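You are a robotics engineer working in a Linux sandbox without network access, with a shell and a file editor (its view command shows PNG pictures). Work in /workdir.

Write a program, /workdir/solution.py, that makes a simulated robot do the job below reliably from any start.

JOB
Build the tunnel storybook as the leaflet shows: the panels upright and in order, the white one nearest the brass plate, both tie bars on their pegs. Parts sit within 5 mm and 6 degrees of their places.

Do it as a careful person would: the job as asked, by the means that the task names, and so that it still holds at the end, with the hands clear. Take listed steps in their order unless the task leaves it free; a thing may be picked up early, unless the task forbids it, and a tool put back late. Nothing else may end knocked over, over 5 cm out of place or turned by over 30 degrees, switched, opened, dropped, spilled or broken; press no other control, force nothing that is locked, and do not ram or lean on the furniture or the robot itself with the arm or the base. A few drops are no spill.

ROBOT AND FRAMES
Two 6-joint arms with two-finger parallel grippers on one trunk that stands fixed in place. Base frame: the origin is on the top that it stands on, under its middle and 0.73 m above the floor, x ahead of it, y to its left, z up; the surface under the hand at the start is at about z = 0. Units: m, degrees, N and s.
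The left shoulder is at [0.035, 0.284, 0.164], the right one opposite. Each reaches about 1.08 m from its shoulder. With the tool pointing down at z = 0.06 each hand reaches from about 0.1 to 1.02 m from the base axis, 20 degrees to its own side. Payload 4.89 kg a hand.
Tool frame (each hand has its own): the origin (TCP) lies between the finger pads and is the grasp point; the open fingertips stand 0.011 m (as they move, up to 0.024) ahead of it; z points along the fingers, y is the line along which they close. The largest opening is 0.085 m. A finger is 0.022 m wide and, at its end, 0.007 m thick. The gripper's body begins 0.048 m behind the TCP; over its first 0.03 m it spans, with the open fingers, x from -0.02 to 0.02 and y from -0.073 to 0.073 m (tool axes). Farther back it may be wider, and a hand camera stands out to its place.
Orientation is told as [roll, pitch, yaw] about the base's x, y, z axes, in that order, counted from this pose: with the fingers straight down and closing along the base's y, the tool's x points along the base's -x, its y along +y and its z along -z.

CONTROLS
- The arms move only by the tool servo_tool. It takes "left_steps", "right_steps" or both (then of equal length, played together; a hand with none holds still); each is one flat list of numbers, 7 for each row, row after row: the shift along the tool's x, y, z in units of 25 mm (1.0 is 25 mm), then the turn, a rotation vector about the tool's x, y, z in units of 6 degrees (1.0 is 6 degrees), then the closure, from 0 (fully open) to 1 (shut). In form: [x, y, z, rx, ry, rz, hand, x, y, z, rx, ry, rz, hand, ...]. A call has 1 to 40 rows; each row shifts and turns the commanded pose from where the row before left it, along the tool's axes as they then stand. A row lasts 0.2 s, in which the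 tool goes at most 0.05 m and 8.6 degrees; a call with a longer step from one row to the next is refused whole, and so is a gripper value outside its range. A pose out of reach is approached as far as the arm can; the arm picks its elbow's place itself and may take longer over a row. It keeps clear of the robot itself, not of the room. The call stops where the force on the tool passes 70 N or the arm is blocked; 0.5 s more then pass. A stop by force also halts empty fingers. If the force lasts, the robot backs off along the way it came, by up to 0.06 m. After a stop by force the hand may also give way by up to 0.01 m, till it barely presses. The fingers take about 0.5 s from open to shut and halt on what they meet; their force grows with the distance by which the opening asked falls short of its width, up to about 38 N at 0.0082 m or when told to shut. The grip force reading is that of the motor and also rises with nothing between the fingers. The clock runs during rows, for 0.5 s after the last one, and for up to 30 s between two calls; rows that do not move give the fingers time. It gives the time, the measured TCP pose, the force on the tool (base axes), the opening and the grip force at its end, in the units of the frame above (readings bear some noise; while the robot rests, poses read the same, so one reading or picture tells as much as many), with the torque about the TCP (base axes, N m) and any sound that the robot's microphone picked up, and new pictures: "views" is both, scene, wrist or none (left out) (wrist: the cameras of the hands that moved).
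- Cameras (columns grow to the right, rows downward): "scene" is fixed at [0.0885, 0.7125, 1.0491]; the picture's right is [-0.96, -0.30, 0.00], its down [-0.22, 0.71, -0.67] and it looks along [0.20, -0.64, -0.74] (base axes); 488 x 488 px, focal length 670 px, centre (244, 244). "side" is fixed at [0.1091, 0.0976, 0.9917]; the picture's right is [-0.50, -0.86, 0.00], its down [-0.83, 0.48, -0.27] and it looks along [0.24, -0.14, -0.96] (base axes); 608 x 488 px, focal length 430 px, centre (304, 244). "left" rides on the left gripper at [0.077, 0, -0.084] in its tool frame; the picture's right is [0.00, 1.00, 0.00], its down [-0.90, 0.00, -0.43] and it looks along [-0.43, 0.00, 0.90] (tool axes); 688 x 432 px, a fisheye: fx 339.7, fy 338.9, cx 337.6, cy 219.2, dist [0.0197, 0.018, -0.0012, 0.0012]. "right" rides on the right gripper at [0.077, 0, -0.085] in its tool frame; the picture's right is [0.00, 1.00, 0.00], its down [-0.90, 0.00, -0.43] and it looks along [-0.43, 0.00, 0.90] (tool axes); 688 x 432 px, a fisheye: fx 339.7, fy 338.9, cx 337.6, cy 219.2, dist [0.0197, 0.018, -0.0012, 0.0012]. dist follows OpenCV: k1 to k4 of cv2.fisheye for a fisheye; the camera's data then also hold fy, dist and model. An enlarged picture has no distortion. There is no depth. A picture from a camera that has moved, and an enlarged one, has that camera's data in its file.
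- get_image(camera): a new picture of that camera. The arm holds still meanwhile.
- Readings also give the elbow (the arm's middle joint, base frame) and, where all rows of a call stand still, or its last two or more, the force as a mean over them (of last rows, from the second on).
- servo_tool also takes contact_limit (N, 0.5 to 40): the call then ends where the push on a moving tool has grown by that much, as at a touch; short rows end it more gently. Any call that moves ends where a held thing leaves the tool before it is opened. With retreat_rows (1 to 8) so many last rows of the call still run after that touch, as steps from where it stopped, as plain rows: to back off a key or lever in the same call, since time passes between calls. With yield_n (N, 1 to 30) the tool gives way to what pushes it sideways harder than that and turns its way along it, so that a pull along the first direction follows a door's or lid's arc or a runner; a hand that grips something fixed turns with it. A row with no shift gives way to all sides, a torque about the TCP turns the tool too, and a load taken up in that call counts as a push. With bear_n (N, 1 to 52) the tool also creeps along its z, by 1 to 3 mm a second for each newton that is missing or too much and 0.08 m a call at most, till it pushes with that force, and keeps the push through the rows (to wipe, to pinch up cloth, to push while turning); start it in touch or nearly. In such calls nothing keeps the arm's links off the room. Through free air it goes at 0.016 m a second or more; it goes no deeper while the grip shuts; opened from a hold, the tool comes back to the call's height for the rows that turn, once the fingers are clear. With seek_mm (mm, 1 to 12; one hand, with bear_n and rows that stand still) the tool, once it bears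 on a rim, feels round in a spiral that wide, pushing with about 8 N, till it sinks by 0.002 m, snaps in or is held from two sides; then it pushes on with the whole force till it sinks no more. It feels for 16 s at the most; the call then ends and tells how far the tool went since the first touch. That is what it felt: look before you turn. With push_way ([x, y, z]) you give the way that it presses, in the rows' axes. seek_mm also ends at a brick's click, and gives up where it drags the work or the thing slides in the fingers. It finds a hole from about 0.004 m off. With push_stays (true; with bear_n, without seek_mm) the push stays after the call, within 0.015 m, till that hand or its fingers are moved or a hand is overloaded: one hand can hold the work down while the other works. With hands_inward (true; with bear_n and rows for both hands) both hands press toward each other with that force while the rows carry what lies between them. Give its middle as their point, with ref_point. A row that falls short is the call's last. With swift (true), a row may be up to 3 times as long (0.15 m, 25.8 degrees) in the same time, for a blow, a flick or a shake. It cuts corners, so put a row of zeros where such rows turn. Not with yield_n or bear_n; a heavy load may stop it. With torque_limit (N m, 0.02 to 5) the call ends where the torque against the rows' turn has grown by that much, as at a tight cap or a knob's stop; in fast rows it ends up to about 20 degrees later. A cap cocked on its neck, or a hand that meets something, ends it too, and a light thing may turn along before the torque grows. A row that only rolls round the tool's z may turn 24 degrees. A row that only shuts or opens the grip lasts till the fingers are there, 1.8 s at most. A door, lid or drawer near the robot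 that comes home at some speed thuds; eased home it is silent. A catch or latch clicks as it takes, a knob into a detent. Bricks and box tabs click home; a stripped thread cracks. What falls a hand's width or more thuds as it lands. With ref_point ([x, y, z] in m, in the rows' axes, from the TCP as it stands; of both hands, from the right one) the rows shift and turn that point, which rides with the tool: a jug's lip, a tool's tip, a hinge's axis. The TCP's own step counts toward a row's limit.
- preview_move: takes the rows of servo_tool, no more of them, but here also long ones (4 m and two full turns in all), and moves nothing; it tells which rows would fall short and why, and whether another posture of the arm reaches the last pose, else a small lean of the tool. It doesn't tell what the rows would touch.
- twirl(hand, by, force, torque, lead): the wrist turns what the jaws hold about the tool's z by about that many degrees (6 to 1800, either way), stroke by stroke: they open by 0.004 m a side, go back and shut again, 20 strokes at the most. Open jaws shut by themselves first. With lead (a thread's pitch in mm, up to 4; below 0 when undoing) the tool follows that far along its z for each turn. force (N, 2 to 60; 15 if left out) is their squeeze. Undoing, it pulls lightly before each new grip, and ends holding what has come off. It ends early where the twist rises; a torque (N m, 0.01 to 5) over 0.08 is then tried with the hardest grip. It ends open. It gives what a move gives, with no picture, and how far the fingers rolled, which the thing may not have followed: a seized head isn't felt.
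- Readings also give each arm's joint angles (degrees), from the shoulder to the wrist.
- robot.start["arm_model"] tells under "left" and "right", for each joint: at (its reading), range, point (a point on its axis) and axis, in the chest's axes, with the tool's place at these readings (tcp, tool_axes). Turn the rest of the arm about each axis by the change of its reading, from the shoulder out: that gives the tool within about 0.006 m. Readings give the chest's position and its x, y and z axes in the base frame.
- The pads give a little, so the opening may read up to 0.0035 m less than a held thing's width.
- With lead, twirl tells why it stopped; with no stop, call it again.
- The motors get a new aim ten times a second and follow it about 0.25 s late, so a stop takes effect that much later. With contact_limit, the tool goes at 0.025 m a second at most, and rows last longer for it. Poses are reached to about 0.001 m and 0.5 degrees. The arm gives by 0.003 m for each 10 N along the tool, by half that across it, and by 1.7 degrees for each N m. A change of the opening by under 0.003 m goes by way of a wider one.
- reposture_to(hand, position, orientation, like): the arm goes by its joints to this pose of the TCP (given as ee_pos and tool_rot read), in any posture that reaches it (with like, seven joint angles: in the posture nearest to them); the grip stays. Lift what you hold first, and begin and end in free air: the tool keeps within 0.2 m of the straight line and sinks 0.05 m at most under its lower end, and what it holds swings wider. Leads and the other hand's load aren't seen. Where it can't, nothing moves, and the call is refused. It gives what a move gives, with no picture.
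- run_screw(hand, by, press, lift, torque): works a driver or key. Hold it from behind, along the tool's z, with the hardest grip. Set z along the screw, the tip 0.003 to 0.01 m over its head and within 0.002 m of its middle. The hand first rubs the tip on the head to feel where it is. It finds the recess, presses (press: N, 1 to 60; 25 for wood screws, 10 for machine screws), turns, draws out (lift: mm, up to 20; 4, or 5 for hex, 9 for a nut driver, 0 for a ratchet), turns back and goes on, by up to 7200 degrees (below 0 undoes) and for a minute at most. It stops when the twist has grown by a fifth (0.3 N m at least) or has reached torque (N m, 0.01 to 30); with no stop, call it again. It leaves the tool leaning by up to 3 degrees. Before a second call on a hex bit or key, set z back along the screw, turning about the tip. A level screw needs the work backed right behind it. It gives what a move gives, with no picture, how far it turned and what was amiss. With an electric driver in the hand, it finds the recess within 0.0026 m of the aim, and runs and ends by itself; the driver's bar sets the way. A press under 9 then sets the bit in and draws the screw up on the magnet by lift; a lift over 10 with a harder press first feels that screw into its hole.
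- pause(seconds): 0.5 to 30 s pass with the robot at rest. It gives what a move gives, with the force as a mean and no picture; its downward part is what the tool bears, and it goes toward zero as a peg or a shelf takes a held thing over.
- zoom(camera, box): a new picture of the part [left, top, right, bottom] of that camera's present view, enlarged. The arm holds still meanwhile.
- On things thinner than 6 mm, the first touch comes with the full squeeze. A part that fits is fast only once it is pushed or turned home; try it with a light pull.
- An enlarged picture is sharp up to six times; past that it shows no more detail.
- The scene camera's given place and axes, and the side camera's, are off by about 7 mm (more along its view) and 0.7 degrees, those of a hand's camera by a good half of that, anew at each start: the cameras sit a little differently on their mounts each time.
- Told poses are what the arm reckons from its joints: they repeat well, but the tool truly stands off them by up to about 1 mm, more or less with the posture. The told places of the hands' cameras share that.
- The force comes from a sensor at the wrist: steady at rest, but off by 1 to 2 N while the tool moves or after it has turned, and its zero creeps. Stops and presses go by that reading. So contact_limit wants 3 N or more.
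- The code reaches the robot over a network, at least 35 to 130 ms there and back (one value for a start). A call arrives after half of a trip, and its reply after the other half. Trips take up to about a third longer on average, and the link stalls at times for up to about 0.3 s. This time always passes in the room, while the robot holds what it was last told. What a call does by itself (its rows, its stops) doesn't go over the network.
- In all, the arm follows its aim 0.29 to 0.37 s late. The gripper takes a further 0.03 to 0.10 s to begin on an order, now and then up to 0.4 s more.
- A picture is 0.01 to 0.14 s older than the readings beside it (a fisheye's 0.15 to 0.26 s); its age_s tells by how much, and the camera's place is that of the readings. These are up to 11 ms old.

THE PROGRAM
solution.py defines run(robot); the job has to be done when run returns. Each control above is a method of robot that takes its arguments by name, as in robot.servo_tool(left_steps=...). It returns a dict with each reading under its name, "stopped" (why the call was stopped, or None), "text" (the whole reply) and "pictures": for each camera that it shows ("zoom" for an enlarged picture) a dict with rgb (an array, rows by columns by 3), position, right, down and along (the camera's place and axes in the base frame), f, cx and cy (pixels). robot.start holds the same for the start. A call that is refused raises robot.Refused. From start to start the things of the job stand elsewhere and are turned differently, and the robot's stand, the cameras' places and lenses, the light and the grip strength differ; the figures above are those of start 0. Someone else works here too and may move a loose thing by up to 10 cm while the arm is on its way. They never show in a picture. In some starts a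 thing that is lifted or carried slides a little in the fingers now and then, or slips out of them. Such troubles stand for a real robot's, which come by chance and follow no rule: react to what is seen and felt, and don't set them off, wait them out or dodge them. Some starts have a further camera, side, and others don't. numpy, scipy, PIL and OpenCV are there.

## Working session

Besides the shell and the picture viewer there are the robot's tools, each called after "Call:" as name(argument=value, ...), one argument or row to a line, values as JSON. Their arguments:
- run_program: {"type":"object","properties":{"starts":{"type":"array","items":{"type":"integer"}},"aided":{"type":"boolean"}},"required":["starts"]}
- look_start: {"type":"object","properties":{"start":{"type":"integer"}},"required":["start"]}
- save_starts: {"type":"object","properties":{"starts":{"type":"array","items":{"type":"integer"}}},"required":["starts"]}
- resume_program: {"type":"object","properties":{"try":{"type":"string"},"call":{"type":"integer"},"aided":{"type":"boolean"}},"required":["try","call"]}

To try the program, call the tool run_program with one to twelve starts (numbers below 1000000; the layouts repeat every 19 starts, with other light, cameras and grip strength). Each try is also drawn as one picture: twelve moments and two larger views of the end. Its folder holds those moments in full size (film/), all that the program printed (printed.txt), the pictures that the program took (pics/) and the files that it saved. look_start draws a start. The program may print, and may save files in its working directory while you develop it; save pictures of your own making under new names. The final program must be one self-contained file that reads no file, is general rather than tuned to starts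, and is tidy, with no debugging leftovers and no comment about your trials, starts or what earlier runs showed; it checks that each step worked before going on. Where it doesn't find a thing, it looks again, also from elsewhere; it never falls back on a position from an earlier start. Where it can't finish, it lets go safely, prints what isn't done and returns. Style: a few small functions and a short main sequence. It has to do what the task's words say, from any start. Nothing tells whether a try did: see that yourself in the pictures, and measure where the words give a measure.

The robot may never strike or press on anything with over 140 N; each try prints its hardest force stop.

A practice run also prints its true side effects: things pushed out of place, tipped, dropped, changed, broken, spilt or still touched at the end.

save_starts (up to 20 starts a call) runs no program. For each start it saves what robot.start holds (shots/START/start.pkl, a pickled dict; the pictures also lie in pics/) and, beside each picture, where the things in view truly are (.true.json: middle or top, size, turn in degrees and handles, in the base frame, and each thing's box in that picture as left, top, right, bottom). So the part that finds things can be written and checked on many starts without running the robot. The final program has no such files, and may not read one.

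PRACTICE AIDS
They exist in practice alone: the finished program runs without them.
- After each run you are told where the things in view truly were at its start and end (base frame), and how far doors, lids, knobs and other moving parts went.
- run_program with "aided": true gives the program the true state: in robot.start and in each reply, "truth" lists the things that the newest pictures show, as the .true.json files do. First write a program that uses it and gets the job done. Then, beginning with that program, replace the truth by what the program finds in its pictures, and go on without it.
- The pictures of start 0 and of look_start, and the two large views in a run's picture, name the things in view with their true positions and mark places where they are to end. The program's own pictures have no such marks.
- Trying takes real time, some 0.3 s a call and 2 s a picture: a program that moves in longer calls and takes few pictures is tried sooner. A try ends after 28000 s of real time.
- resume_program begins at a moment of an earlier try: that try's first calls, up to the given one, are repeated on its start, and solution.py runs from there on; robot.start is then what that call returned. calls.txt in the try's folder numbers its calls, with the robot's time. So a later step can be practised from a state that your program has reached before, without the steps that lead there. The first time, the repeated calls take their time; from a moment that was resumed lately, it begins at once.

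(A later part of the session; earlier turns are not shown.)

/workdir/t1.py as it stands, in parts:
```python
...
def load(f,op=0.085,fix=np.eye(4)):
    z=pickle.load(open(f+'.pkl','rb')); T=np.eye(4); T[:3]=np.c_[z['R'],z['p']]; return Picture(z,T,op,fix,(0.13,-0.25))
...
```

```bash
cd /workdir; cat motion.py; cat solution.py; cat t1.py; cat t2.py; cat c1.py; cat mos.py
```

```text
import cv2
import numpy as np
from numpy.linalg import inv, norm
from scipy.optimize import least_squares
from scipy.spatial.transform import Rotation as Rot

DOWN = np.diag([-1.0, 1.0, -1.0, 1.0])

def shift(x=0.0, y=0.0, z=0.0):
    pose = np.eye(4)
    pose[:3, 3] = x, y, z
    return pose

def turn(x=0.0, y=0.0, z=0.0):
    pose = np.eye(4)
    pose[:3, :3] = Rot.from_rotvec([x, y, z], degrees=True).as_matrix()
    return pose

def turn_of(pose):
    return Rot.from_matrix(pose[:3, :3]).as_rotvec(degrees=True)

def apply(pose, points):
    return np.asarray(points) @ pose[:3, :3].T + pose[:3, 3]

def tool_at(x, y, z, pitch=0.0, yaw=0.0):
    return shift(x, y, z) @ turn(z=yaw) @ turn(y=pitch) @ DOWN

class Arm:
    def __init__(self, robot, name):
        self.robot, self.name, self.closure = robot, name, 0.0
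        self.side = 1 if name == 'left' else -1
        self.root = np.add(robot.start['arm_model'][name]['point'][0], robot.start['chest position'])
        self.reply = robot.start
        self.pose = self.measured()
    def measured(self):
        roll, pitch, yaw = self.reply[self.name + '_tool_rot']
        return shift(*self.reply[self.name + '_ee_pos']) @ turn(z=yaw) @ turn(y=pitch) @ turn(x=roll) @ DOWN
    def posture(self, pose):
        wrist = apply(pose, [0, 0, -0.242]) - self.root
        bearing = np.arctan2(wrist[1], wrist[0]) + self.side * np.arcsin(min(1, 0.134 / norm(wrist[:2])))
        across = np.array([-np.sin(bearing), np.cos(bearing), 0])
        link = np.cross(pose[:3, 2], across); link /= norm(link)
        stretch = norm(wrist - 0.1 * link + self.side * 0.134 * across)
        return np.degrees(bearing), stretch, np.degrees(np.arccos(np.clip(-pose[:3, 0] @ link, -1, 1)))
    def numbers(self, pose):
        axis = np.cross([0, 0, -1], pose[:3, 2])
        lean = axis * np.degrees(np.arctan2(norm(axis), -pose[2, 2])) / max(norm(axis), 1e-9)
        yaw = turn_of(turn(*-lean) @ pose @ DOWN)[2]
        bearing = self.posture(pose)[0]
        return np.r_[pose[:3, 3], lean[:2], (yaw - bearing + 180) % 360 - 180 + bearing]
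    def path(self, goals, step=0.04, swing=7.5):
        poses = [self.pose]
        for goal in goals:
            a, b = self.numbers(poses[-1]), self.numbers(goal)
            count = int(max(norm(b[:3] - a[:3]) / step, norm(b[3:] - a[3:]) / swing)) + 1
            poses += [shift(*q[:3]) @ turn(*q[3:5]) @ turn(z=q[5]) @ DOWN for q in np.linspace(a, b, count + 1)[1:]]
        return poses
    def rows(self, poses):
        steps = [inv(a) @ b for a, b in zip(poses, poses[1:])]
        return {self.name + '_steps': [float(v) for s in steps for v in (*s[:3, 3] / 0.025, *turn_of(s) / 6, self.closure)]}
    def preview(self, goals):
        return self.robot.preview_move(**self.rows(self.path(goals, 0.15, 30)))['text']
    def move(self, *goals, step=0.04):
        poses = self.path(goals, step); poses.append(poses[-1])
        for i in range(0, len(poses) - 1, 40):
            self.reply = self.robot.servo_tool(**self.rows(poses[i:i + 41]))
            if self.reply['stopped']:
                print('STOP', self.reply['stopped']); self.pose = self.measured(); return
        self.pose = poses[-1]
import cv2
import numpy as np
from numpy.linalg import inv, norm
from scipy.optimize import least_squares
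from scipy.spatial.transform import Rotation as Rot

DOWN = np.diag([-1.0, 1.0, -1.0, 1.0])

def shift(x=0.0, y=0.0, z=0.0):
    pose = np.eye(4)
    pose[:3, 3] = x, y, z
    return pose

def turn(x=0.0, y=0.0, z=0.0):
    pose = np.eye(4)
    pose[:3, :3] = Rot.from_rotvec([x, y, z], degrees=True).as_matrix()
    return pose

def turn_of(pose):
    return Rot.from_matrix(pose[:3, :3]).as_rotvec(degrees=True)

def apply(pose, points):
    return np.asarray(points) @ pose[:3, :3].T + pose[:3, 3]

def tool_at(x, y, z, pitch=0.0, yaw=0.0):
    return shift(x, y, z) @ turn(z=yaw) @ turn(y=pitch) @ DOWN

class Arm:
    def __init__(self, robot, name):
        self.robot, self.name, self.closure = robot, name, 0.0
        self.side = 1 if name == 'left' else -1
        self.root = np.add(robot.start['arm_model'][name]['point'][0], robot.start['chest position'])
        self.reply = robot.start
        self.pose = self.measured()
    def measured(self):
        roll, pitch, yaw = self.reply[self.name + '_tool_rot']
        return shift(*self.reply[self.name + '_ee_pos']) @ turn(z=yaw) @ turn(y=pitch) @ turn(x=roll) @ DOWN
    def posture(self, pose):
        wrist = apply(pose, [0, 0, -0.242]) - self.root
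        bearing = np.arctan2(wrist[1], wrist[0]) + self.side * np.arcsin(min(1, 0.134 / norm(wrist[:2])))
        across = np.array([-np.sin(bearing), np.cos(bearing), 0])
        link = np.cross(pose[:3, 2], across); link /= norm(link)
        stretch = norm(wrist - 0.1 * link + self.side * 0.134 * across)
        return np.degrees(bearing), stretch, np.degrees(np.arccos(np.clip(-pose[:3, 0] @ link, -1, 1)))
    def numbers(self, pose):
        axis = np.cross([0, 0, -1], pose[:3, 2])
        lean = axis * np.degrees(np.arctan2(norm(axis), -pose[2, 2])) / max(norm(axis), 1e-9)
        yaw = turn_of(turn(*-lean) @ pose @ DOWN)[2]
        bearing = self.posture(pose)[0]
        return np.r_[pose[:3, 3], lean[:2], (yaw - bearing + 180) % 360 - 180 + bearing]
    def path(self, goals, step=0.04, swing=7.5):
        poses = [self.pose]
        for goal in goals:
            a, b = self.numbers(poses[-1]), self.numbers(goal)
            count = int(max(norm(b[:3] - a[:3]) / step, norm(b[3:] - a[3:]) / swing)) + 1
            poses += [shift(*q[:3]) @ turn(*q[3:5]) @ turn(z=q[5]) @ DOWN for q in np.linspace(a, b, count + 1)[1:]]
        return poses
    def rows(self, poses):
        steps = [inv(a) @ b for a, b in zip(poses, poses[1:])]
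        return {self.name + '_steps': [float(v) for s in steps for v in (*s[:3, 3] / 0.025, *turn_of(s) / 6, self.closure)]}
    def preview(self, goals):
        return self.robot.preview_move(**self.rows(self.path(goals, 0.15, 30)))['text']
    def move(self, *goals, step=0.04):
        poses = self.path(goals, step); poses.append(poses[-1])
        for i in range(0, len(poses) - 1, 40):
            self.reply = self.robot.servo_tool(**self.rows(poses[i:i + 41]))
            if self.reply['stopped']:
                print('STOP', self.reply['stopped']); self.pose = self.measured(); return
        self.pose = poses[-1]
import pickle
def run(robot):
    L, R = Arm(robot, 'left'), Arm(robot, 'right')
    things={}; f=open('o.txt','w'); np.set_printoptions(precision=2,suppress=True)
    def note(r):
        for t in r.get('truth',[]): things[(t['name'],tuple(np.round(t['centre'],2)))]=t
    def keep(n,r):
        note(r); p=list(r['pictures'].values())[0]; p['p'],p['R']=L.pose[:3,3],L.pose[:3,:3]; pickle.dump(p,open(n+'.pkl','wb')); cv2.imwrite(n+'.png',p['rgb'][...,::-1])
        C=np.eye(4); C[:3]=np.c_[p['right'],p['down'],p['along'],p['position']]; M=inv(L.pose)@C; E=inv(L.pose)@L.measured()
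        print(n,M[:3,3]*1e3,Rot.from_matrix(M[:3,:3]).as_euler('xyz',degrees=True),E[:3,3]*1e3,turn_of(E),file=f)
    note(robot.start)
    L.move(tool_at(*L.pose[:2,3],0.40),tool_at(0.44,0.15,0.40,15))
    R.move(tool_at(*R.pose[:2,3],0.42),tool_at(0.42,-0.22,0.60),tool_at(0.18,-0.115,0.69,0,20))
    print(R.reply['right_joint angles'],R.reply['right_elbow'],file=f)
    for n,p in dict(B=(0.44,0.12,0.4,15),C=(0.34,-0.1,0.36,25),A=(0.42,-0.24,0.36,15)).items():
        L.move(tool_at(*p)); keep(n,robot.get_image(camera='left'))
    L.move(tool_at(0.36,-0.08,0.3,0,-90)); keep('D',robot.get_image(camera='left'))
    for k,t in things.items():
        n=t['name']
        if not any(w in n for w in('yellow painted','green painted','pleated','tie')): continue
        yaw=t['yaw']+(90 if 'pleated' in n else 0); z=0.026 if 'tie' in n else 0.115 if 'pleat' in n else 0.1
        c=t['centre']; res=[]
        for fl in(0,180):
            for lean in(0,10,-10,20,-20,30,-30):
                G=tool_at(c[0],c[1],z,lean,yaw+fl); U=shift(z=0.14)@G
                if L.posture(U)[1]>0.805 or L.posture(U)[2]>170: continue
                tx=L.preview([U,G])
                if 'every' in tx: res.append((fl,lean)); break
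                res.append(tx.split('(')[1][7:40])
        print(n,c[:2],res,file=f)
    pickle.dump(things,open('things.pkl','wb')); f.close()
import pickle,glob,time,sys
LOG=[]
def DBG(*a): LOG.append(a)
exec(open('src/a_head.py').read()+open('src/b_vision.py').read())
np.set_printoptions(precision=2,suppress=True,linewidth=170)
def load(f,op=0.085,fix=np.eye(4)):
    z=pickle.load(open(f+'.pkl','rb')); T=np.eye(4); T[:3]=np.c_[z['R'],z['p']]; return Picture(z,T,op,fix,(0.13,-0.25))
if __name__=='__main__':
  for d in sorted(glob.glob('runs/009*')):
    th=list(pickle.load(open(d+'/things.pkl','rb')).values()); ps=[load(f'{d}/{n}') for n in 'ABC']; o=[]; t0=time.time()
    for key,col,l,w,h,n in [('plinth','brown',156,156,.032,1),('tie','brown',148,14,.008,2),('pleat','black',142,10,.115,2)]+[(c+' painted',c,115,4,.092,1) for c in LEAFLET_ORDER]:
        LOG.clear(); P=find_patches(plan_view(ps,col,h),l,w,h,n+1); C=np.array([t['centre'][:2] for t in th if key in t['name']])
        o.append(key[:5]+':'+','.join('%d(%.2f)'%(norm(C-p[:2,3],axis=1).min()*1e3,g[3]) for p,g in zip(P,LOG)))
    print(d[-7:],' '.join(o),'%.0fs'%(time.time()-t0))
from t1 import *
X=np.load('X.npy'); ims=[]
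def draw(p,shape,poses,hid=(),txt=''):
    im=np.ascontiguousarray(p.data['rgb'][...,::-1]); im=(255*(im/255.)**.7).astype(np.uint8)
    for pose,c in zip(poses,[(0,0,255),(0,255,0)]):
        P,_=outline(p,shape,pose,hid)
        for u in p.project(apply(pose,P)): cv2.circle(im,np.int32(u*8),10,c,-1,cv2.LINE_AA,3)
    cv2.putText(im,txt,(5,25),0,.8,(0,255,255),2); return cv2.resize(im,(500,500),interpolation=cv2.INTER_AREA)
def sp(r,s): return np.arange(-r,r+1e-6,s)
def test(f,op,shape,pose,col,trials,lee):
    p=load(f,op,X); t0=time.time()
    if callable(pose): pose=pose(p)
    a,s=rough_fit(p,shape,pose,col,trials); b,q=fine_fit(p,shape,a,np.array(lee)); d=inv(pose)@b; e=inv(pose)@a
    print(f,'%.2f %.2f'%(s,q),e[:3,3]*1e3,turn_of(e),d[:3,3]*1e3,turn_of(d),'%.1fs'%(time.time()-t0)); ims.append(draw(p,shape,[pose,b]))
st=[sp(12,2),sp(10,1),[0],[0],[0],sp(6,1)]; lee=[5,5,.5,2,.3,3]
hd=[sp(8,1),sp(1,.5),sp(8,1),[0],sp(6,1),[0]]; lh=[5,.5,5,.1,3,.3]
if __name__=='__main__':
    r4,r6='runs/004_start1/','runs/006_start1/'
    test(r4+'cR2',.085,PLINTH,shift(.395,-.06,.031),'brown',[sp(12,1.5),sp(12,1.5),[0],[0],[0],sp(4,1)],[5,5,5,2,2,2])
    test(r4+'s3',.085,SIDE,shift(.457,-.31,.118)@turn(z=92),'black',st,lee)
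    test(r4+'s3',.085,SIDE,shift(.457,-.31,.118)@turn(z=-88),'black',st,lee); ims.pop()
    test(r4+'s1',.085,SIDE,shift(.457,-.31,.118)@turn(z=92),'black',st,lee); ims.pop()
    test(r4+'s1',.085,SIDE,shift(.457,-.31,.118)@turn(z=-88),'black',st,lee); ims.pop()
    test(r4+'s3',.085,PANEL,shift(.41,-.305,.096)@turn(z=92),'pink',st,lee)
    test(r6+'sidez1',.014,SIDE,lambda p:p.tool@DOWN@turn(z=180)@shift(0,-.0046,0),'black',hd,lh)
    test(r6+'sidez-1',.014,SIDE,lambda p:p.tool@DOWN@shift(0,-.0046,0),'black',hd,lh); ims.pop()
    test(r6+'redz',.0022,PANEL,lambda p:p.tool@DOWN@shift(0,0,.001),'red',hd,lh)
    for c,z in [('orange',-.004),('blue',-.004),('pink',-.01)]:
        for sfx in('z','zz'): test(r6+c+sfx,.0022,PANEL,lambda p:p.tool@DOWN@shift(0,0,z),c,hd,lh); ims.pop()
    test(r6+'barz',.014,BAR,lambda p:p.tool@DOWN@shift(0,0,-.0165),'brown',hd,lh)
    cv2.imwrite('pics/a.png',np.vstack([np.hstack(ims[:3]),np.hstack(ims[3:6])]))
from vis import *
vs=[V(f'runs/004_start1/cR{i}') for i in range(6)]
def model(g):
    a,w,l,o=g
    rs=[rect(-l,l,s*a-w,s*a+w,0,2*l/24.5) for s in(-1,1)]+[rect(-o,o,-o,o,0,2*o/24.5)]
    return np.vstack([r[0] for r in rs]),np.vstack([r[1] for r in rs])
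g=np.array([.0633,.0025,.0715,.078]); P,D=model(g)
F0=T([.39,-.0625,.032]); obs=[]; rel=[]
for v in vs:
    best=None
    N=np.cross(D,[0,0,1])
    for dx in np.arange(-.008,.008,.001):
        for dy in np.arange(-.008,.008,.001):
            F=F0@T([dx,dy,0]); sc=np.log(5+samp(v.g,v.px(ap(F,P+N*.001)))).sum()-np.log(5+samp(v.g,v.px(ap(F,P-N*.001)))).sum()
            if best is None or sc>best[0]: best=sc,F
    F=best[1]
    for rng in(10,5,2.5):
        u,n,b=find(v,ap(F,P),D@F[:3,:3].T,rng)
        r=least_squares(lambda x:((v.px(ap(F@T(x[:3],x[3:]),P))-u)*n).sum(1),np.zeros(6),loss='cauchy',f_scale=rng/6,x_scale=1e-3)
        F=F@T(r.x[:3],r.x[3:])
    obs.append((u,n)); rel.append(F); print(F[:3,3]*1e3,Rot.from_matrix(F[:3,:3]).as_rotvec(degrees=True),np.median(abs(r.fun)))
def res(x):
    P,D=model([*x[:3],.078]); return np.concatenate([((v.px(ap(F@T(y[:3],y[3:]),P))-u)*n).sum(1) for v,F,(u,n),y in zip(vs,rel,obs,x[3:].reshape(-1,6))])
r=least_squares(res,np.r_[g[:3],np.zeros(36)],loss='cauchy',f_scale=.3,x_scale=1e-3); print('geom',r.x[:3]*1e3,np.median(abs(r.fun)))
rel=[F@T(y[:3],y[3:]) for F,y in zip(rel,r.x[3:].reshape(-1,6))]
P,D=model([*r.x[:3],.078])
def res(x):
    X=T(x[:3],x[3:6]); F=F0@T([x[6],x[7],x[9]],[0,0,x[8]]); return np.concatenate([((v.px(ap(F,P),v.told@X)-u)*n).sum(1) for v,(u,n) in zip(vs,obs)])
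r=least_squares(res,np.zeros(10),loss='soft_l1',f_scale=1,x_scale=1e-3); print(r.x*1e3,np.median(abs(r.fun)))
X=T(r.x[:3],r.x[3:6]); np.save('X.npy',X)
for v,F in zip(vs,rel):
    F=v.told@X@inv(v.told)@F; print(F[:3,3]*1e3,Rot.from_matrix(F[:3,:3]).as_rotvec(degrees=True))
import sys,cv2,numpy as np
# mos.py out cols size files...   (suffix ~ = turn 180)
out,cols,size=sys.argv[1],int(sys.argv[2]),int(sys.argv[3])
ims=[]
for f in sys.argv[4:]:
    fl=f.endswith('~'); f=f.rstrip('~')
    i=cv2.imread(f if f.endswith(('.png','.jpg')) else f+'.png')
    if fl: i=i[::-1,::-1]
    s=size/max(i.shape[:2]); i=cv2.resize(i,None,fx=s,fy=s,interpolation=cv2.INTER_AREA)
    i=(255*(i/255.)**0.7).astype(np.uint8)
    cv2.putText(i,f.split('/')[-1],(3,14),0,0.5,(0,255,255),1)
    ims.append(i)
H=max(i.shape[0] for i in ims)
ims=[cv2.copyMakeBorder(i,0,H-i.shape[0],0,size-i.shape[1],cv2.BORDER_CONSTANT) for i in ims]
while len(ims)%cols: ims.append(ims[0]*0)
cv2.imwrite('/workdir/pics/'+out+'.png',np.vstack([np.hstack(ims[r:r+cols]) for r in range(0,len(ims),cols)]))
```

View /workdir/start0/pics/000_side.png

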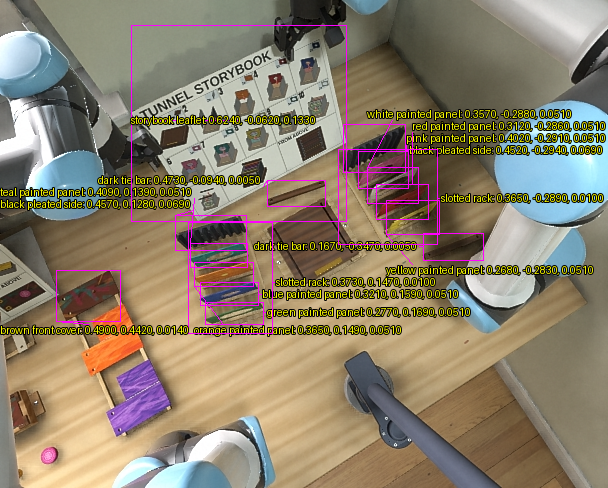

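```bash
cd /workdir; ls runs runs/009_start0 runs/006_start1 runs/004_start1; python mos.py a 2 688 runs/009_start0/A runs/009_start0/B runs/009_start0/C runs/009_start0/D; cat lst.py
```

```text
runs:
002_start1
003_start1
004_start1
005_start0
005_start2
006_start1
007_start1
008_start1
009_start0
009_start13
009_start15
009_start16
009_start2
009_start9

runs/004_start1:
cR0.pkl
cR0.png
cR1.pkl
cR1.png
cR2.pkl
cR2.png
cR3.pkl
cR3.png
cR4.pkl
cR4.png
cR5.pkl
cR5.png
calls.txt
film
film.png
g0.pkl
g0.png
g1.pkl
g1.png
g2.pkl
g2.png
h0.pkl
h0.png
h1.pkl
h1.png
h2.pkl
h2.png
h3.pkl
h3.png
h4.pkl
h4.png
h5.pkl
h5.png
pics
printed.txt
s0.pkl
s0.png
s1.pkl
s1.png
s2.pkl
s2.png
s3.pkl
s3.png
solution.py

runs/006_start1:
bar0.pkl
bar0.png
bar1.pkl
bar1.png
barz.pkl
barz.png
blue0.pkl
blue0.png
bluez.pkl
bluez.png
bluezz.pkl
bluezz.png
calls.txt
film
film.png
orange0.pkl
orange0.png
orangez.pkl
orangez.png
orangezz.pkl
orangezz.png
pics
pink0.pkl
pink0.png
pinkz.pkl
pinkz.png
pinkzz.pkl
pinkzz.png
printed.txt
red0.pkl
red0.png
redz.pkl
redz.png
redzz.pkl
redzz.png
side-1.pkl
side-1.png
side1.pkl
side1.png
sidez-1.pkl
sidez-1.png
sidez1.pkl
sidez1.png
solution.py
top.pkl
top.png
top2.pkl
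top2.png

runs/009_start0:
A.pkl
A.png
B.pkl
B.png
C.pkl
C.png
D.pkl
D.png
calls.txt
film
film.png
o.txt
pics
printed.txt
solution.py
things.pkl
import json,pickle,glob
for s in range(19):
    d=pickle.load(open(f'shots/{s}/start.pkl','rb'))
    print('==',s,list(d['pictures'])[3:],d['left_ee_pos'],d['right_ee_pos'], d['pictures']['scene']['position'])
    seen={}
    for f in glob.glob(f'shots/{s}/pics/*.true.json'):
        for t in json.load(open(f))['things']:
            seen[(t['name'],tuple(t.get('centre',[])))]=t
    o=[]
    for k in sorted(seen):
        t=seen[k]
        if 'size' not in t:
            if s==1: print(t)
            continue
        if 'panel' in t['name'] or 'pleated' in t['name'] or 'cover' in t['name']: continue
        o.append(f"{t['name'].split()[-1]} {t['centre'][:2]} {t['yaw']}")
    print('; '.join(o))
```

View /workdir/pics/a.png

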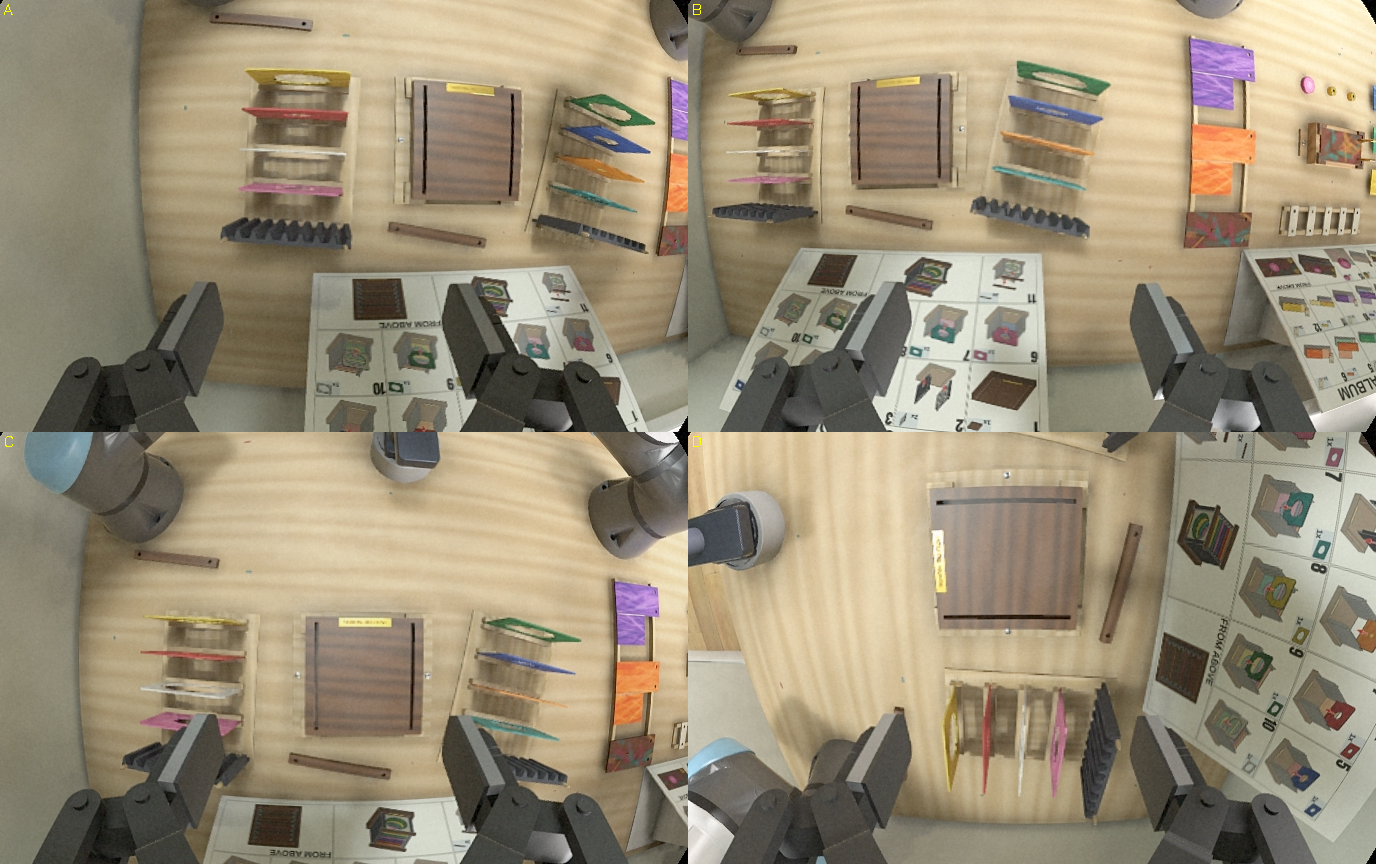

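```bash
cd /workdir; cat > lst2.py <<'E'
import json,pickle,glob,numpy as np
def things(s):
    seen={}
    for f in glob.glob(f'shots/{s}/pics/*.true.json'):
        for t in json.load(open(f))['things']:
            if 'size' in t: seen[(t['name'],tuple(t['centre']))]=t
    return list(seen.values())
if __name__=='__main__':
  for s in range(19):
    o=[]
    for t in sorted(things(s),key=lambda t:t['name']):
        if any(w in t['name'] for w in('tie','plinth','slotted','storybook leaf')): o.append("%s(%d,%d,%d)"%(t['name'].split()[-1][:4],t['centre'][0]*1e3,t['centre'][1]*1e3,t['yaw']))
    print(s,' '.join(o))
  print([t for t in things(1) if 'leaf' in t['name']])
E
python lst2.py; sed -n 1,200p runs/006_start1/solution.py | tail -70
```

```text
0 bar(167,-347,80) bar(473,-94,80) rack(373,147,-103) rack(365,-289,-94) leaf(624,-62,-90)
1 bar(180,-67,81) bar(528,-55,-93) plin(390,-62,-90) leaf(671,-31,-89)
2 bar(96,-151,-2) bar(419,-152,-72) rack(320,-414,-73) rack(244,44,-93) leaf(572,-192,-92)
3 bar(212,-79,-179) bar(534,-178,-92) rack(428,137,-97) leaf(674,-112,-90)
4 bar(175,-317,-154) bar(524,-79,-103) plin(390,-62,-90) rack(424,-295,-97) leaf(672,-67,-90)
5 bar(134,-261,61) bar(143,-25,98) rack(357,-273,-76) leaf(608,-98,-88)
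6 bar(162,-86,151) bar(475,-56,-98) plin(340,-62,-90) leaf(617,8,-89)
7 bar(193,-43,-90) bar(483,-103,-102) plin(340,-62,-90) rack(298,-300,-64) leaf(617,-106,-90)
8 bar(203,-65,-102) bar(515,-41,90) plin(390,-62,-90) leaf(663,-75,-86)
9 bar(147,-146,5) bar(479,-90,70) leaf(624,-62,-90)
10 bar(201,93,103) bar(547,-188,-91) rack(437,134,-95) leaf(674,-112,-90)
11 bar(197,-175,168) bar(513,-157,-93) rack(423,95,-99) leaf(662,-157,-91)
12 bar(172,-94,-98) bar(483,-68,-76) leaf(624,-62,-90)
13 bar(137,-147,-113) bar(533,-93,-95) rack(426,-320,-92) leaf(669,-139,-88)
14 bar(228,-22,-87) bar(522,-129,-87) rack(381,106,-100) leaf(654,-120,-89)
15 bar(95,51,71) bar(474,-87,-96) leaf(607,-95,-89)
16 bar(191,-19,-124) bar(145,-186,175) plin(340,-62,-90) rack(349,-328,-104) leaf(605,-140,-93)
17 bar(135,6,-176) bar(479,8,-89) leaf(617,-18,-89)
18 bar(114,-102,61) bar(516,-120,-89) plin(390,-112,-90) rack(387,-346,-99) rack(314,76,-88) leaf(657,-34,-86)
[{'name': 'storybook leaflet', 'centre': [0.671, -0.031, 0.133], 'size': [0.42, 0.193, 0.265], 'yaw': -89.0, 'tilt': 0, 'foot_top_z': [0.0, 0.265], 'box': [-64, 83, 234, 393]}]
def keep(name, pic):
    pickle.dump(pic, open(name + '.pkl', 'wb'))
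    cv2.imwrite(name + '.png', pic['rgb'][:, :, ::-1])

def fish_px(pic, cam_pts):
    c = np.atleast_2d(cam_pts); r = np.hypot(c[:,0], c[:,1]); th = np.arctan2(r, c[:,2]); k = pic['dist']
    d = th*(1+k[0]*th**2+k[1]*th**4+k[2]*th**6+k[3]*th**8)/np.maximum(r,1e-9)
    return np.c_[pic['cx']+pic['f']*d*c[:,0], pic['cy']+pic['fy']*d*c[:,1]]
def mount(arm):
    st = arm.robot.start; pic = st['pictures'][arm.name]
    R = orient(*st[arm.name+'_tool_rot']); p = np.array(st[arm.name+'_ee_pos'])
    return R.T@(pic['position']-p), R.T@np.c_[pic['right'],pic['down'],pic['along']], pic
def zoom_at(arm, P, size, name):
    t, C, pic = mount(arm)
    c = C.T@(arm.R.T@(np.array(P)-arm.p)-t)
    u = fish_px(pic, c)[0]; h = pic['f']*np.arctan(size/2/np.linalg.norm(c))
    box=[max(0,u[0]-h),max(0,u[1]-h),min(688,u[0]+h),min(432,u[1]+h)]
    z = arm.robot.zoom(camera=arm.name, box=[int(v) for v in box])['pictures']['zoom']
    z['p'], z['R'], z['box'] = arm.p, arm.R, box
    keep(name, z)
def full(arm, name):
    z = arm.robot.get_image(camera=arm.name)['pictures'][arm.name]; z['p'], z['R'] = arm.p, arm.R; keep(name, z)
def view(arm, P, dist, R):
    t, C, _ = mount(arm)
    arm.go(np.array(P) - R@C[:,2]*dist - R@t, R); arm.jaws(arm.grip)
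def fine(a,p,R,n=3):
    for i in range(n):
        a.go(p,R); print('   err',np.round((a.p-p)*1e3,1),np.round(Rot.from_matrix(a.R@R.T).as_rotvec(degrees=True),2))
def say(a,s): print(s,np.round(a.p*1e3,1),a.force,a.width,a.last.get('right_torque'),[l for l in a.last['text'].split('\n') if 'sound' in l or 'heard' in l])
def run(robot):
    L, R = Arm(robot, 'left'), Arm(robot, 'right')
    P=np.array([0.3909,-0.063,0.031])
    L.go([0.42,0.5,0.35])
    R.go([0.45, -0.1, 0.34])
    tr=robot.start['truth']
    for t in tr:
        if 'pleat' not in t['name']: continue
        s=1 if t['centre'][1]>P[1] else -1; yaw=t['yaw']%360-180-90*s; c=np.array(t['centre']); Q=orient(0,0,yaw)
        c[0]+=0.002
        R.go([c[0],c[1],0.28],Q); R.jaws(0.6); R.go([c[0],c[1],0.118],Q,step=0.02); R.jaws(1); say(R,'grip')
        R.go([c[0],c[1],0.28],Q,step=0.02)
        Q=orient(0,0,0.2); g=P+[0,s*(0.06325+0.0024-0.007),0]
        R.go([g[0],g[1],0.28],Q); z=0.118-0.004
        fine(R,g+[0,0,z+0.006],Q); full(R,f'side{s}')
        keep(f'sidez{s}',robot.zoom(camera='right',box=[150,30,530,410])['pictures']['zoom']|dict(p=R.p,R=R.R))
        for d in(-0.003,-0.008,-0.014,-0.019,-0.024):
            R.go(g+[0,0,z+d],Q,contact_limit=12); say(R,f'in {d}')
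        R.jaws(0.7); R.go([g[0],g[1],0.28],Q)
    for i,n in enumerate('orange red blue pink'.split()):
        t=[t for t in tr if t['name'].startswith(n+' painted')][0]; c=t['centre']; Q=orient(0,0,t['yaw']+180); dep=[0.02,0.025,0.02,0.014][i]
        R.go([c[0],c[1],0.28],Q); R.jaws(0.75);R.go([c[0],c[1],0.17],Q); full(R,n+'0'); R.go([c[0],c[1],0.096+0.024-dep],Q,step=0.02); R.jaws(1); say(R,'grip '+n)
        R.go([c[0],c[1],0.28],Q,step=0.02)
        Q=orient(0,0,90.2); g=P+[0.0595-0.017*i,0,0.092+0.024-dep]
        R.go([g[0],g[1],0.28],Q); fine(R,g+[0,0,0.115],Q,2)
        keep(n+'z',robot.zoom(camera='right',box=[150,30,530,410])['pictures']['zoom']|dict(p=R.p,R=R.R))
        keep(n+'zz',robot.zoom(camera='right',box=[270,60,410,200])['pictures']['zoom']|dict(p=R.p,R=R.R))
        for d in(0.08,0.02,0.01,0.004,-0.003):
            R.go(g+[0,0,d],Q,contact_limit=6); say(R,f'in {d}')
        R.jaws(0.93); say(R,'open'); R.go([g[0],g[1],0.28],Q,step=0.015)
    view(R,P+[0,0,0.1],0.22,orient(0,25,0)); zoom_at(R,P+[0,0,0.1],0.19,'top')
    t=[t for t in tr if 'tie' in t['name'] and t['centre'][0]<0.3][0]; c=t['centre']; Q=orient(0,0,t['yaw'])
    R.go([c[0],c[1],0.25],Q); R.jaws(0.65);R.go([c[0],c[1],0.1],Q); full(R,'bar0'); R.go([c[0],c[1],0.035],Q);R.go([c[0],c[1],0.015],Q,contact_limit=4); say(R,'table')
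    R.go([c[0]+0.0009,c[1]-0.0005,0.0255],Q); R.jaws(1); say(R,'grip'); R.go([c[0],c[1],0.22],Q)
    Q=orient(0,0,90.2); g=P+[0.065,0,0.094+0.0265]
    R.go(g+[0,0,0.06],Q); fine(R,g+[0,0,0.018],Q); full(R,'bar1')
    keep('barz',robot.zoom(camera='right',box=[150,30,530,410])['pictures']['zoom']|dict(p=R.p,R=R.R))
    for d in(0.011,0.007,0.004,0.001,-0.002,-0.005):
        R.go(g+[0,0,d],Q,contact_limit=12); say(R,f'in {d}')
    R.jaws(0.75); R.go(g+[0,0,0.1],Q)
    view(R,P+[0,0,0.1],0.22,orient(0,0,0)); zoom_at(R,P+[0,0,0.1],0.19,'top2')
```

```bash
cd /workdir; r=runs/006_start1; python mos.py a 3 450 $r/top2 $r/top $r/sidez1 $r/bluez $r/bluezz $r/barz; cat $r/printed.txt | cut -c1-150 | head -40
```

```text
grip [504.  161.6 117.6] [-0.7  2.2  5.5] 0.014 [-0.31, -0.13, -0.05] []
   err [ 0.4  0.3 -0.2] [ 0.2 -0.2 -0.2]
   err [-0.8 -0.4  0.7] [0.1 0.3 0.3]
   err [ 0.6  0.1 -0.6] [-0.1 -0.4 -0.2]
in -0.003 [390.9  -4.3 142.8] [ 0.2 -0.8 -0.4] 0.014 [-0.02, 0.04, -0.02] []
in -0.008 [390.7  -4.1 136.6] [ 0.   0.8 -0.1] 0.014 [-0.06, 0.03, -0.01] []
in -0.014 [390.8  -4.7 131.3] [ 0.1  0.9 -0.3] 0.014 [0.06, -0.03, 0.01] []
in -0.019 [390.8  -4.5 125.6] [-0.2  0.3  0.2] 0.014 [0.0, -0.04, -0.2] []
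in -0.024 [391.4  -4.3 124.7] [-4.2 -1.7  7.9] 0.014 [-0.03, -0.11, -0.19] []
grip [ 459.1 -307.3  117.6] [ 0.8 -2.7 -4.9] 0.014 [0.37, 0.15, 0.04] []
   err [-0.5 -0.6  0.4] [ 0.1  0.  -0.1]
   err [ 0.2 -0.4 -0.2] [-0.4 -0.2  0.4]
   err [ 0.   0.4 -0.3] [ 0.1  0.1 -0.1]
in -0.003 [ 390.9 -121.3  142.7] [ 0.1  0.1 -0.2] 0.014 [-0.11, -0.05, -0.01] []
in -0.008 [ 390.5 -121.8  136.5] [ 0.2 -0.6 -0.7] 0.014 [0.0, 0.06, -0.03] []
in -0.014 [ 390.7 -122.   130.9] [-0.2 -0.6 -0.4] 0.014 [-0.01, -0.03, -0.02] []
in -0.019 [ 391.1 -121.7  126.8] [-0.8 -0.4  0.2] 0.014 [0.02, 0.03, -0.19] []
STOP stopped in row 1 (right hand): the force on the tool changed by as much as was asked; the commanded pose now lies on the row's line, as far along
in -0.024 [ 391.1 -121.6  124.9] [-0.7  0.6  0.3] 0.014 [-0.11, -0.07, 0.01] []
grip orange [406.9 154.2 100.1] [ 0.6 -2.3 -4.8] 0.0022 [0.29, 0.07, 0.07] []
   err [0.3 0.4 0.4] [ 0.1 -0.1  0.1]
   err [0.2 0.3 0.4] [0.  0.  0.1]
in 0.08 [450.3 -62.8 206.6] [0.1 0.2 0.1] 0.0022 [-0.03, 0.0, -0.01] []
in 0.02 [449.7 -63.6 147.1] [-0.5  0.  -0.1] 0.0022 [0.01, -0.08, 0.0] []
in 0.01 [450.5 -63.2 135.9] [ 0.5 -0.2 -0.5] 0.0022 [0.06, 0.06, 0.0] []
in 0.004 [450.5 -63.3 132.1] [-0.5  0.1  0.2] 0.0022 [-0.04, -0.08, 0.0] []
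STOP stopped in row 1 (right hand): the force on the tool changed by as much as was asked; the commanded pose now lies on the row's line, as far along
in -0.003 [450.3 -62.6 126.9] [ 0.3 -0.4  0.4] 0.0022 [0.06, 0.04, 0.0] []
open [450.2 -62.6 126.9] [ 0.1 -0.3 -0.1] 0.0058 [0.06, 0.02, -0.01] []
grip red [ 317.3 -316.9   94.9] [ 0.2 -0.1 -0.2] 0.0022 [0.04, 0.03, 0.01] []
   err [-0.3 -0.7  0.5] [ 0.   0.  -0.4]
   err [ 0.5 -0.3 -0.5] [0.  0.  0.1]
in 0.08 [433.1 -62.8 202.5] [-0.3 -0.1  0.3] 0.0022 [0.02, -0.03, 0.0] []
in 0.02 [433.1 -62.7 141.7] [ 0.5  0.3 -0.4] 0.0022 [-0.06, 0.06, 0.0] []
in 0.01 [433.2 -62.7 131.7] [-0.4 -0.1  0.2] 0.0022 [0.01, -0.04, -0.01] []
in 0.004 [433.5 -63.6 126.6] [ 0.  -0.1 -0.3] 0.0022 [0.01, 0.0, 0.0] []
STOP stopped in row 1 (right hand): the force on the tool changed by as much as was asked; the commanded pose now lies on the row's line, as far along
in -0.003 [433.4 -62.4 122.4] [-0.1 -0.5  0.6] 0.0022 [0.09, -0.02, 0.0] []
open [433.4 -62.4 122.3] [0.2 0.  0. ] 0.0058 [0.0, 0.03, -0.02] []
grip blue [362.  150.4  99.3] [0.5 0.4 0.1] 0.0022 [-0.03, 0.08, 0.01] []
```

View /workdir/pics/a.png

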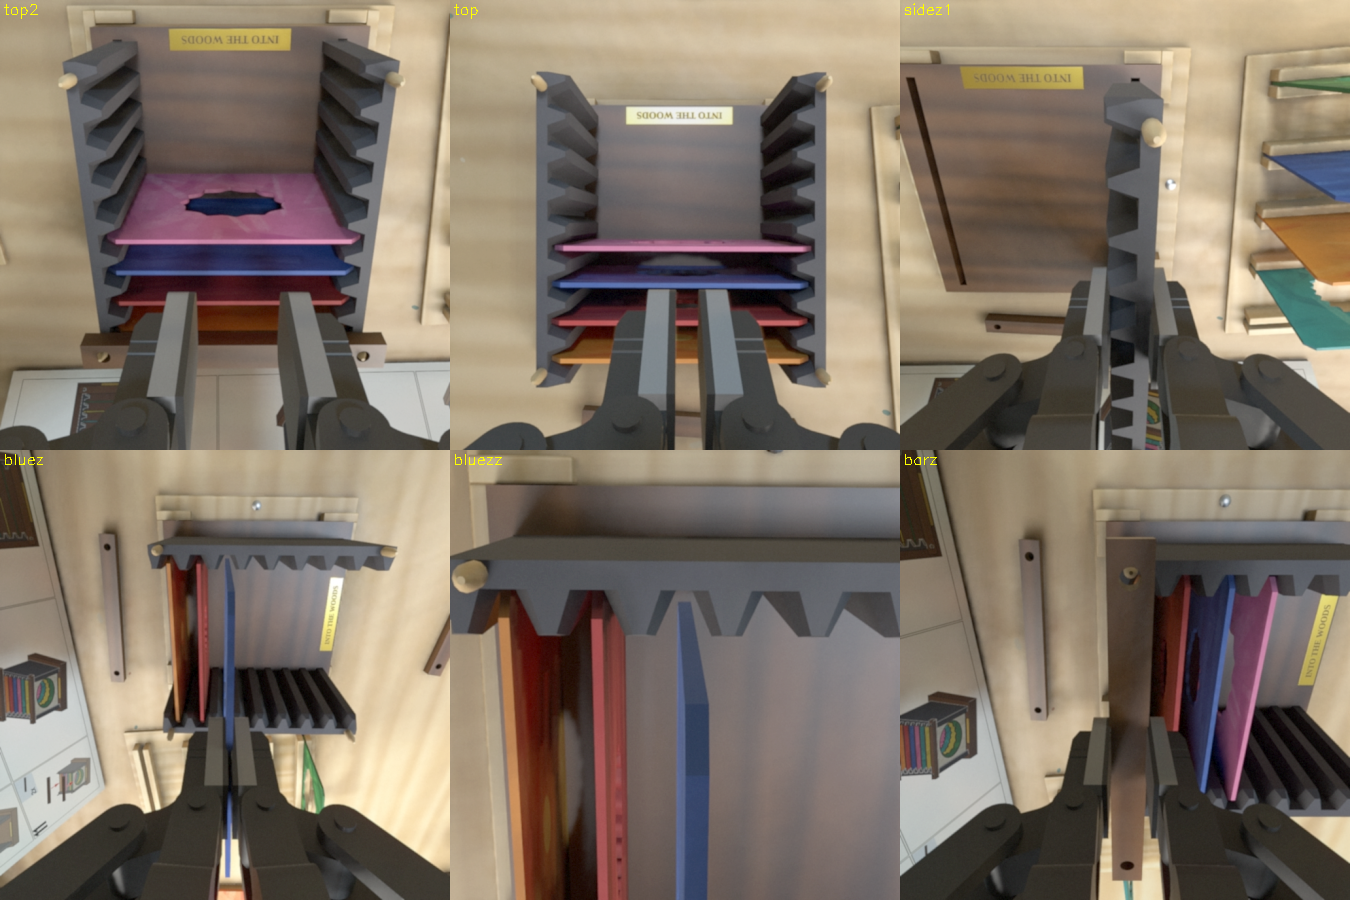

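```bash
cd /workdir; cat runs/009_start0/o.txt | cut -c1-700; head -c 1500 runs/009_start0/calls.txt; ls runs/009_start0/film; python - <<'E'
import pickle
d=pickle.load(open('shots/0/start.pkl','rb'))
print(d.keys()); print(d['arm_model']['right'])
print({k:v for k,v in d['pictures']['left'].items() if k!='rgb'})
E
```

```text
[44.3, 1.1, 0.0, 27.8, 29.0, 90.0, 24.5] [0.0611, -0.4089, 0.5891]
B [ 77.46   0.   -84.32] [-25.4    0.27  89.99] [ 0.08 -0.3   0.85] [-0.17  0.1  -0.1 ]
C [ 78.26   0.8  -84.55] [-25.62   0.02  89.91] [0.54 0.   0.03] [ 0.04 -0.1  -0.09]
A [ 78.26   0.6  -84.21] [-25.71   0.19  90.22] [ 0.33 -0.    0.71] [-0.05 -0.2   0.19]
D [ 77.8  -1.2 -85.2] [-25.44   0.06  89.98] [ 0.2 -0.8 -0.2] [ 0.   0.  -0.1]
black pleated side [0.457, 0.128] [(0, 0), (180, 0)]
black pleated side [0.452, -0.294] [(0, 0), (180, 0)]
green painted panel [0.277, 0.169] [(0, 0), (180, 0)]
yellow painted panel [0.268, -0.283] [(0, 0), (180, 0)]
dark tie bar [0.167, -0.347] ['the arm would meet the other arm;', "the arm would meet the robot's bo", 'the arm would meet the other arm;', "the arm would meet the robot's bo", 'the arm would meet the other arm;', "the arm would meet the robot's bo", 'the arm would meet the other arm;', 'the arm would meet the other arm;', "the arm would meet the robot's bo", 'the arm would meet the other arm;', "the arm would meet the robot's bo", "the arm would meet the robot's bo"]
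dark tie bar [0.473, -0.094] [(0, 0), (180, 0)]
1 2.1 s servo_tool
2 6.7 s servo_tool
3 7.7 s servo_tool
4 7.8 s get_image
5 10.0 s servo_tool
6 10.1 s get_image
7 11.9 s servo_tool
8 12.0 s get_image
9 15.4 s servo_tool
10 15.5 s get_image
11 15.6 s preview_move
12 15.6 s preview_move
13 15.6 s preview_move
14 15.7 s preview_move
15 15.8 s preview_move
16 15.8 s preview_move
17 15.8 s preview_move
18 15.9 s preview_move
19 15.9 s preview_move
20 16.0 s preview_move
21 16.1 s preview_move
22 16.1 s preview_move
23 16.2 s preview_move
24 16.2 s preview_move
25 16.3 s preview_move
26 16.3 s preview_move
27 16.4 s preview_move
28 16.4 s preview_move
29 16.4 s preview_move
30 16.5 s preview_move
31 16.5 s preview_move
32 16.6 s preview_move
00_0s.png
01_0s.png
02_7s.png
03_7s.png
04_7s.png
05_7s.png
06_12s.png
07_12s.png
08_12s.png
09_12s.png
10_17s.png
11_17s.png
dict_keys(['stopped', 'text', 't', 'left_ee_pos', 'left_tool_rot', 'left_contact_force', 'left_torque', 'left_gripper_width', 'left_grasp_force', 'left_joint angles', 'left_elbow', 'right_ee_pos', 'right_tool_rot', 'right_contact_force', 'right_torque', 'right_gripper_width', 'right_grasp_force', 'right_joint angles', 'right_elbow', 'chest position', 'chest axes', 'pictures', 'arm_model'])
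{'at': [5.82, 14.82, 0.0, 84.89, 99.73, 90.0, 5.83], 'range': [[-170.0, 170.0], [-95.0, 112.0], [0.0, 0.0], [2.0, 164.0], [-66.0, 273.0], [-170.0, 170.0], [-175.0, 175.0]], 'point': [[0.06, -0.42, 0.0], [0.046, -0.2827, 0.0], [0.046, -0.2827, 0.0], [0.1674, -0.402, 0.4109], [0.5518, -0.3628, 0.3448], [0.539, -0.2365, 0.3448], [0.6385, -0.2264, 0.2448]], 'axis': [[0.0, 0.0, 1.0], [-0.1014, 0.9948, 0.0], [0.0, 0.0, 0.0], [-0.1014, 0.9948, 0.0], [0.1014, -0.9948, 0.0], [-0.9948, -0.1014, -0.0004], [0.0004, 0.0, -1.0]], 'slides': [False, False, False, False, False, False, False], 'tcp': [0.6385, -0.2264, 0.1028], 'tool_axes': [[-1.0, 0.0002, -0.0004], [0.0002, 1.0, 0.0], [0.0004, 0.0, -1.0]]}
{'position': array([0.4472, 0.2001, 0.4019]), 'right': array([0.0018, 1.    , 0.0015]), 'down': array([ 0.9022, -0.0023,  0.4313]), 'along': array([ 4.313e-01,  6.000e-04, -9.022e-01]), 'f': 339.7, 'cx': 337.6, 'cy': 219.2, 'fy': 338.9, 'dist': array([ 0.0197,  0.018 , -0.0012,  0.0012]), 'model': 'fisheye', 'age_s': 0.192}
```

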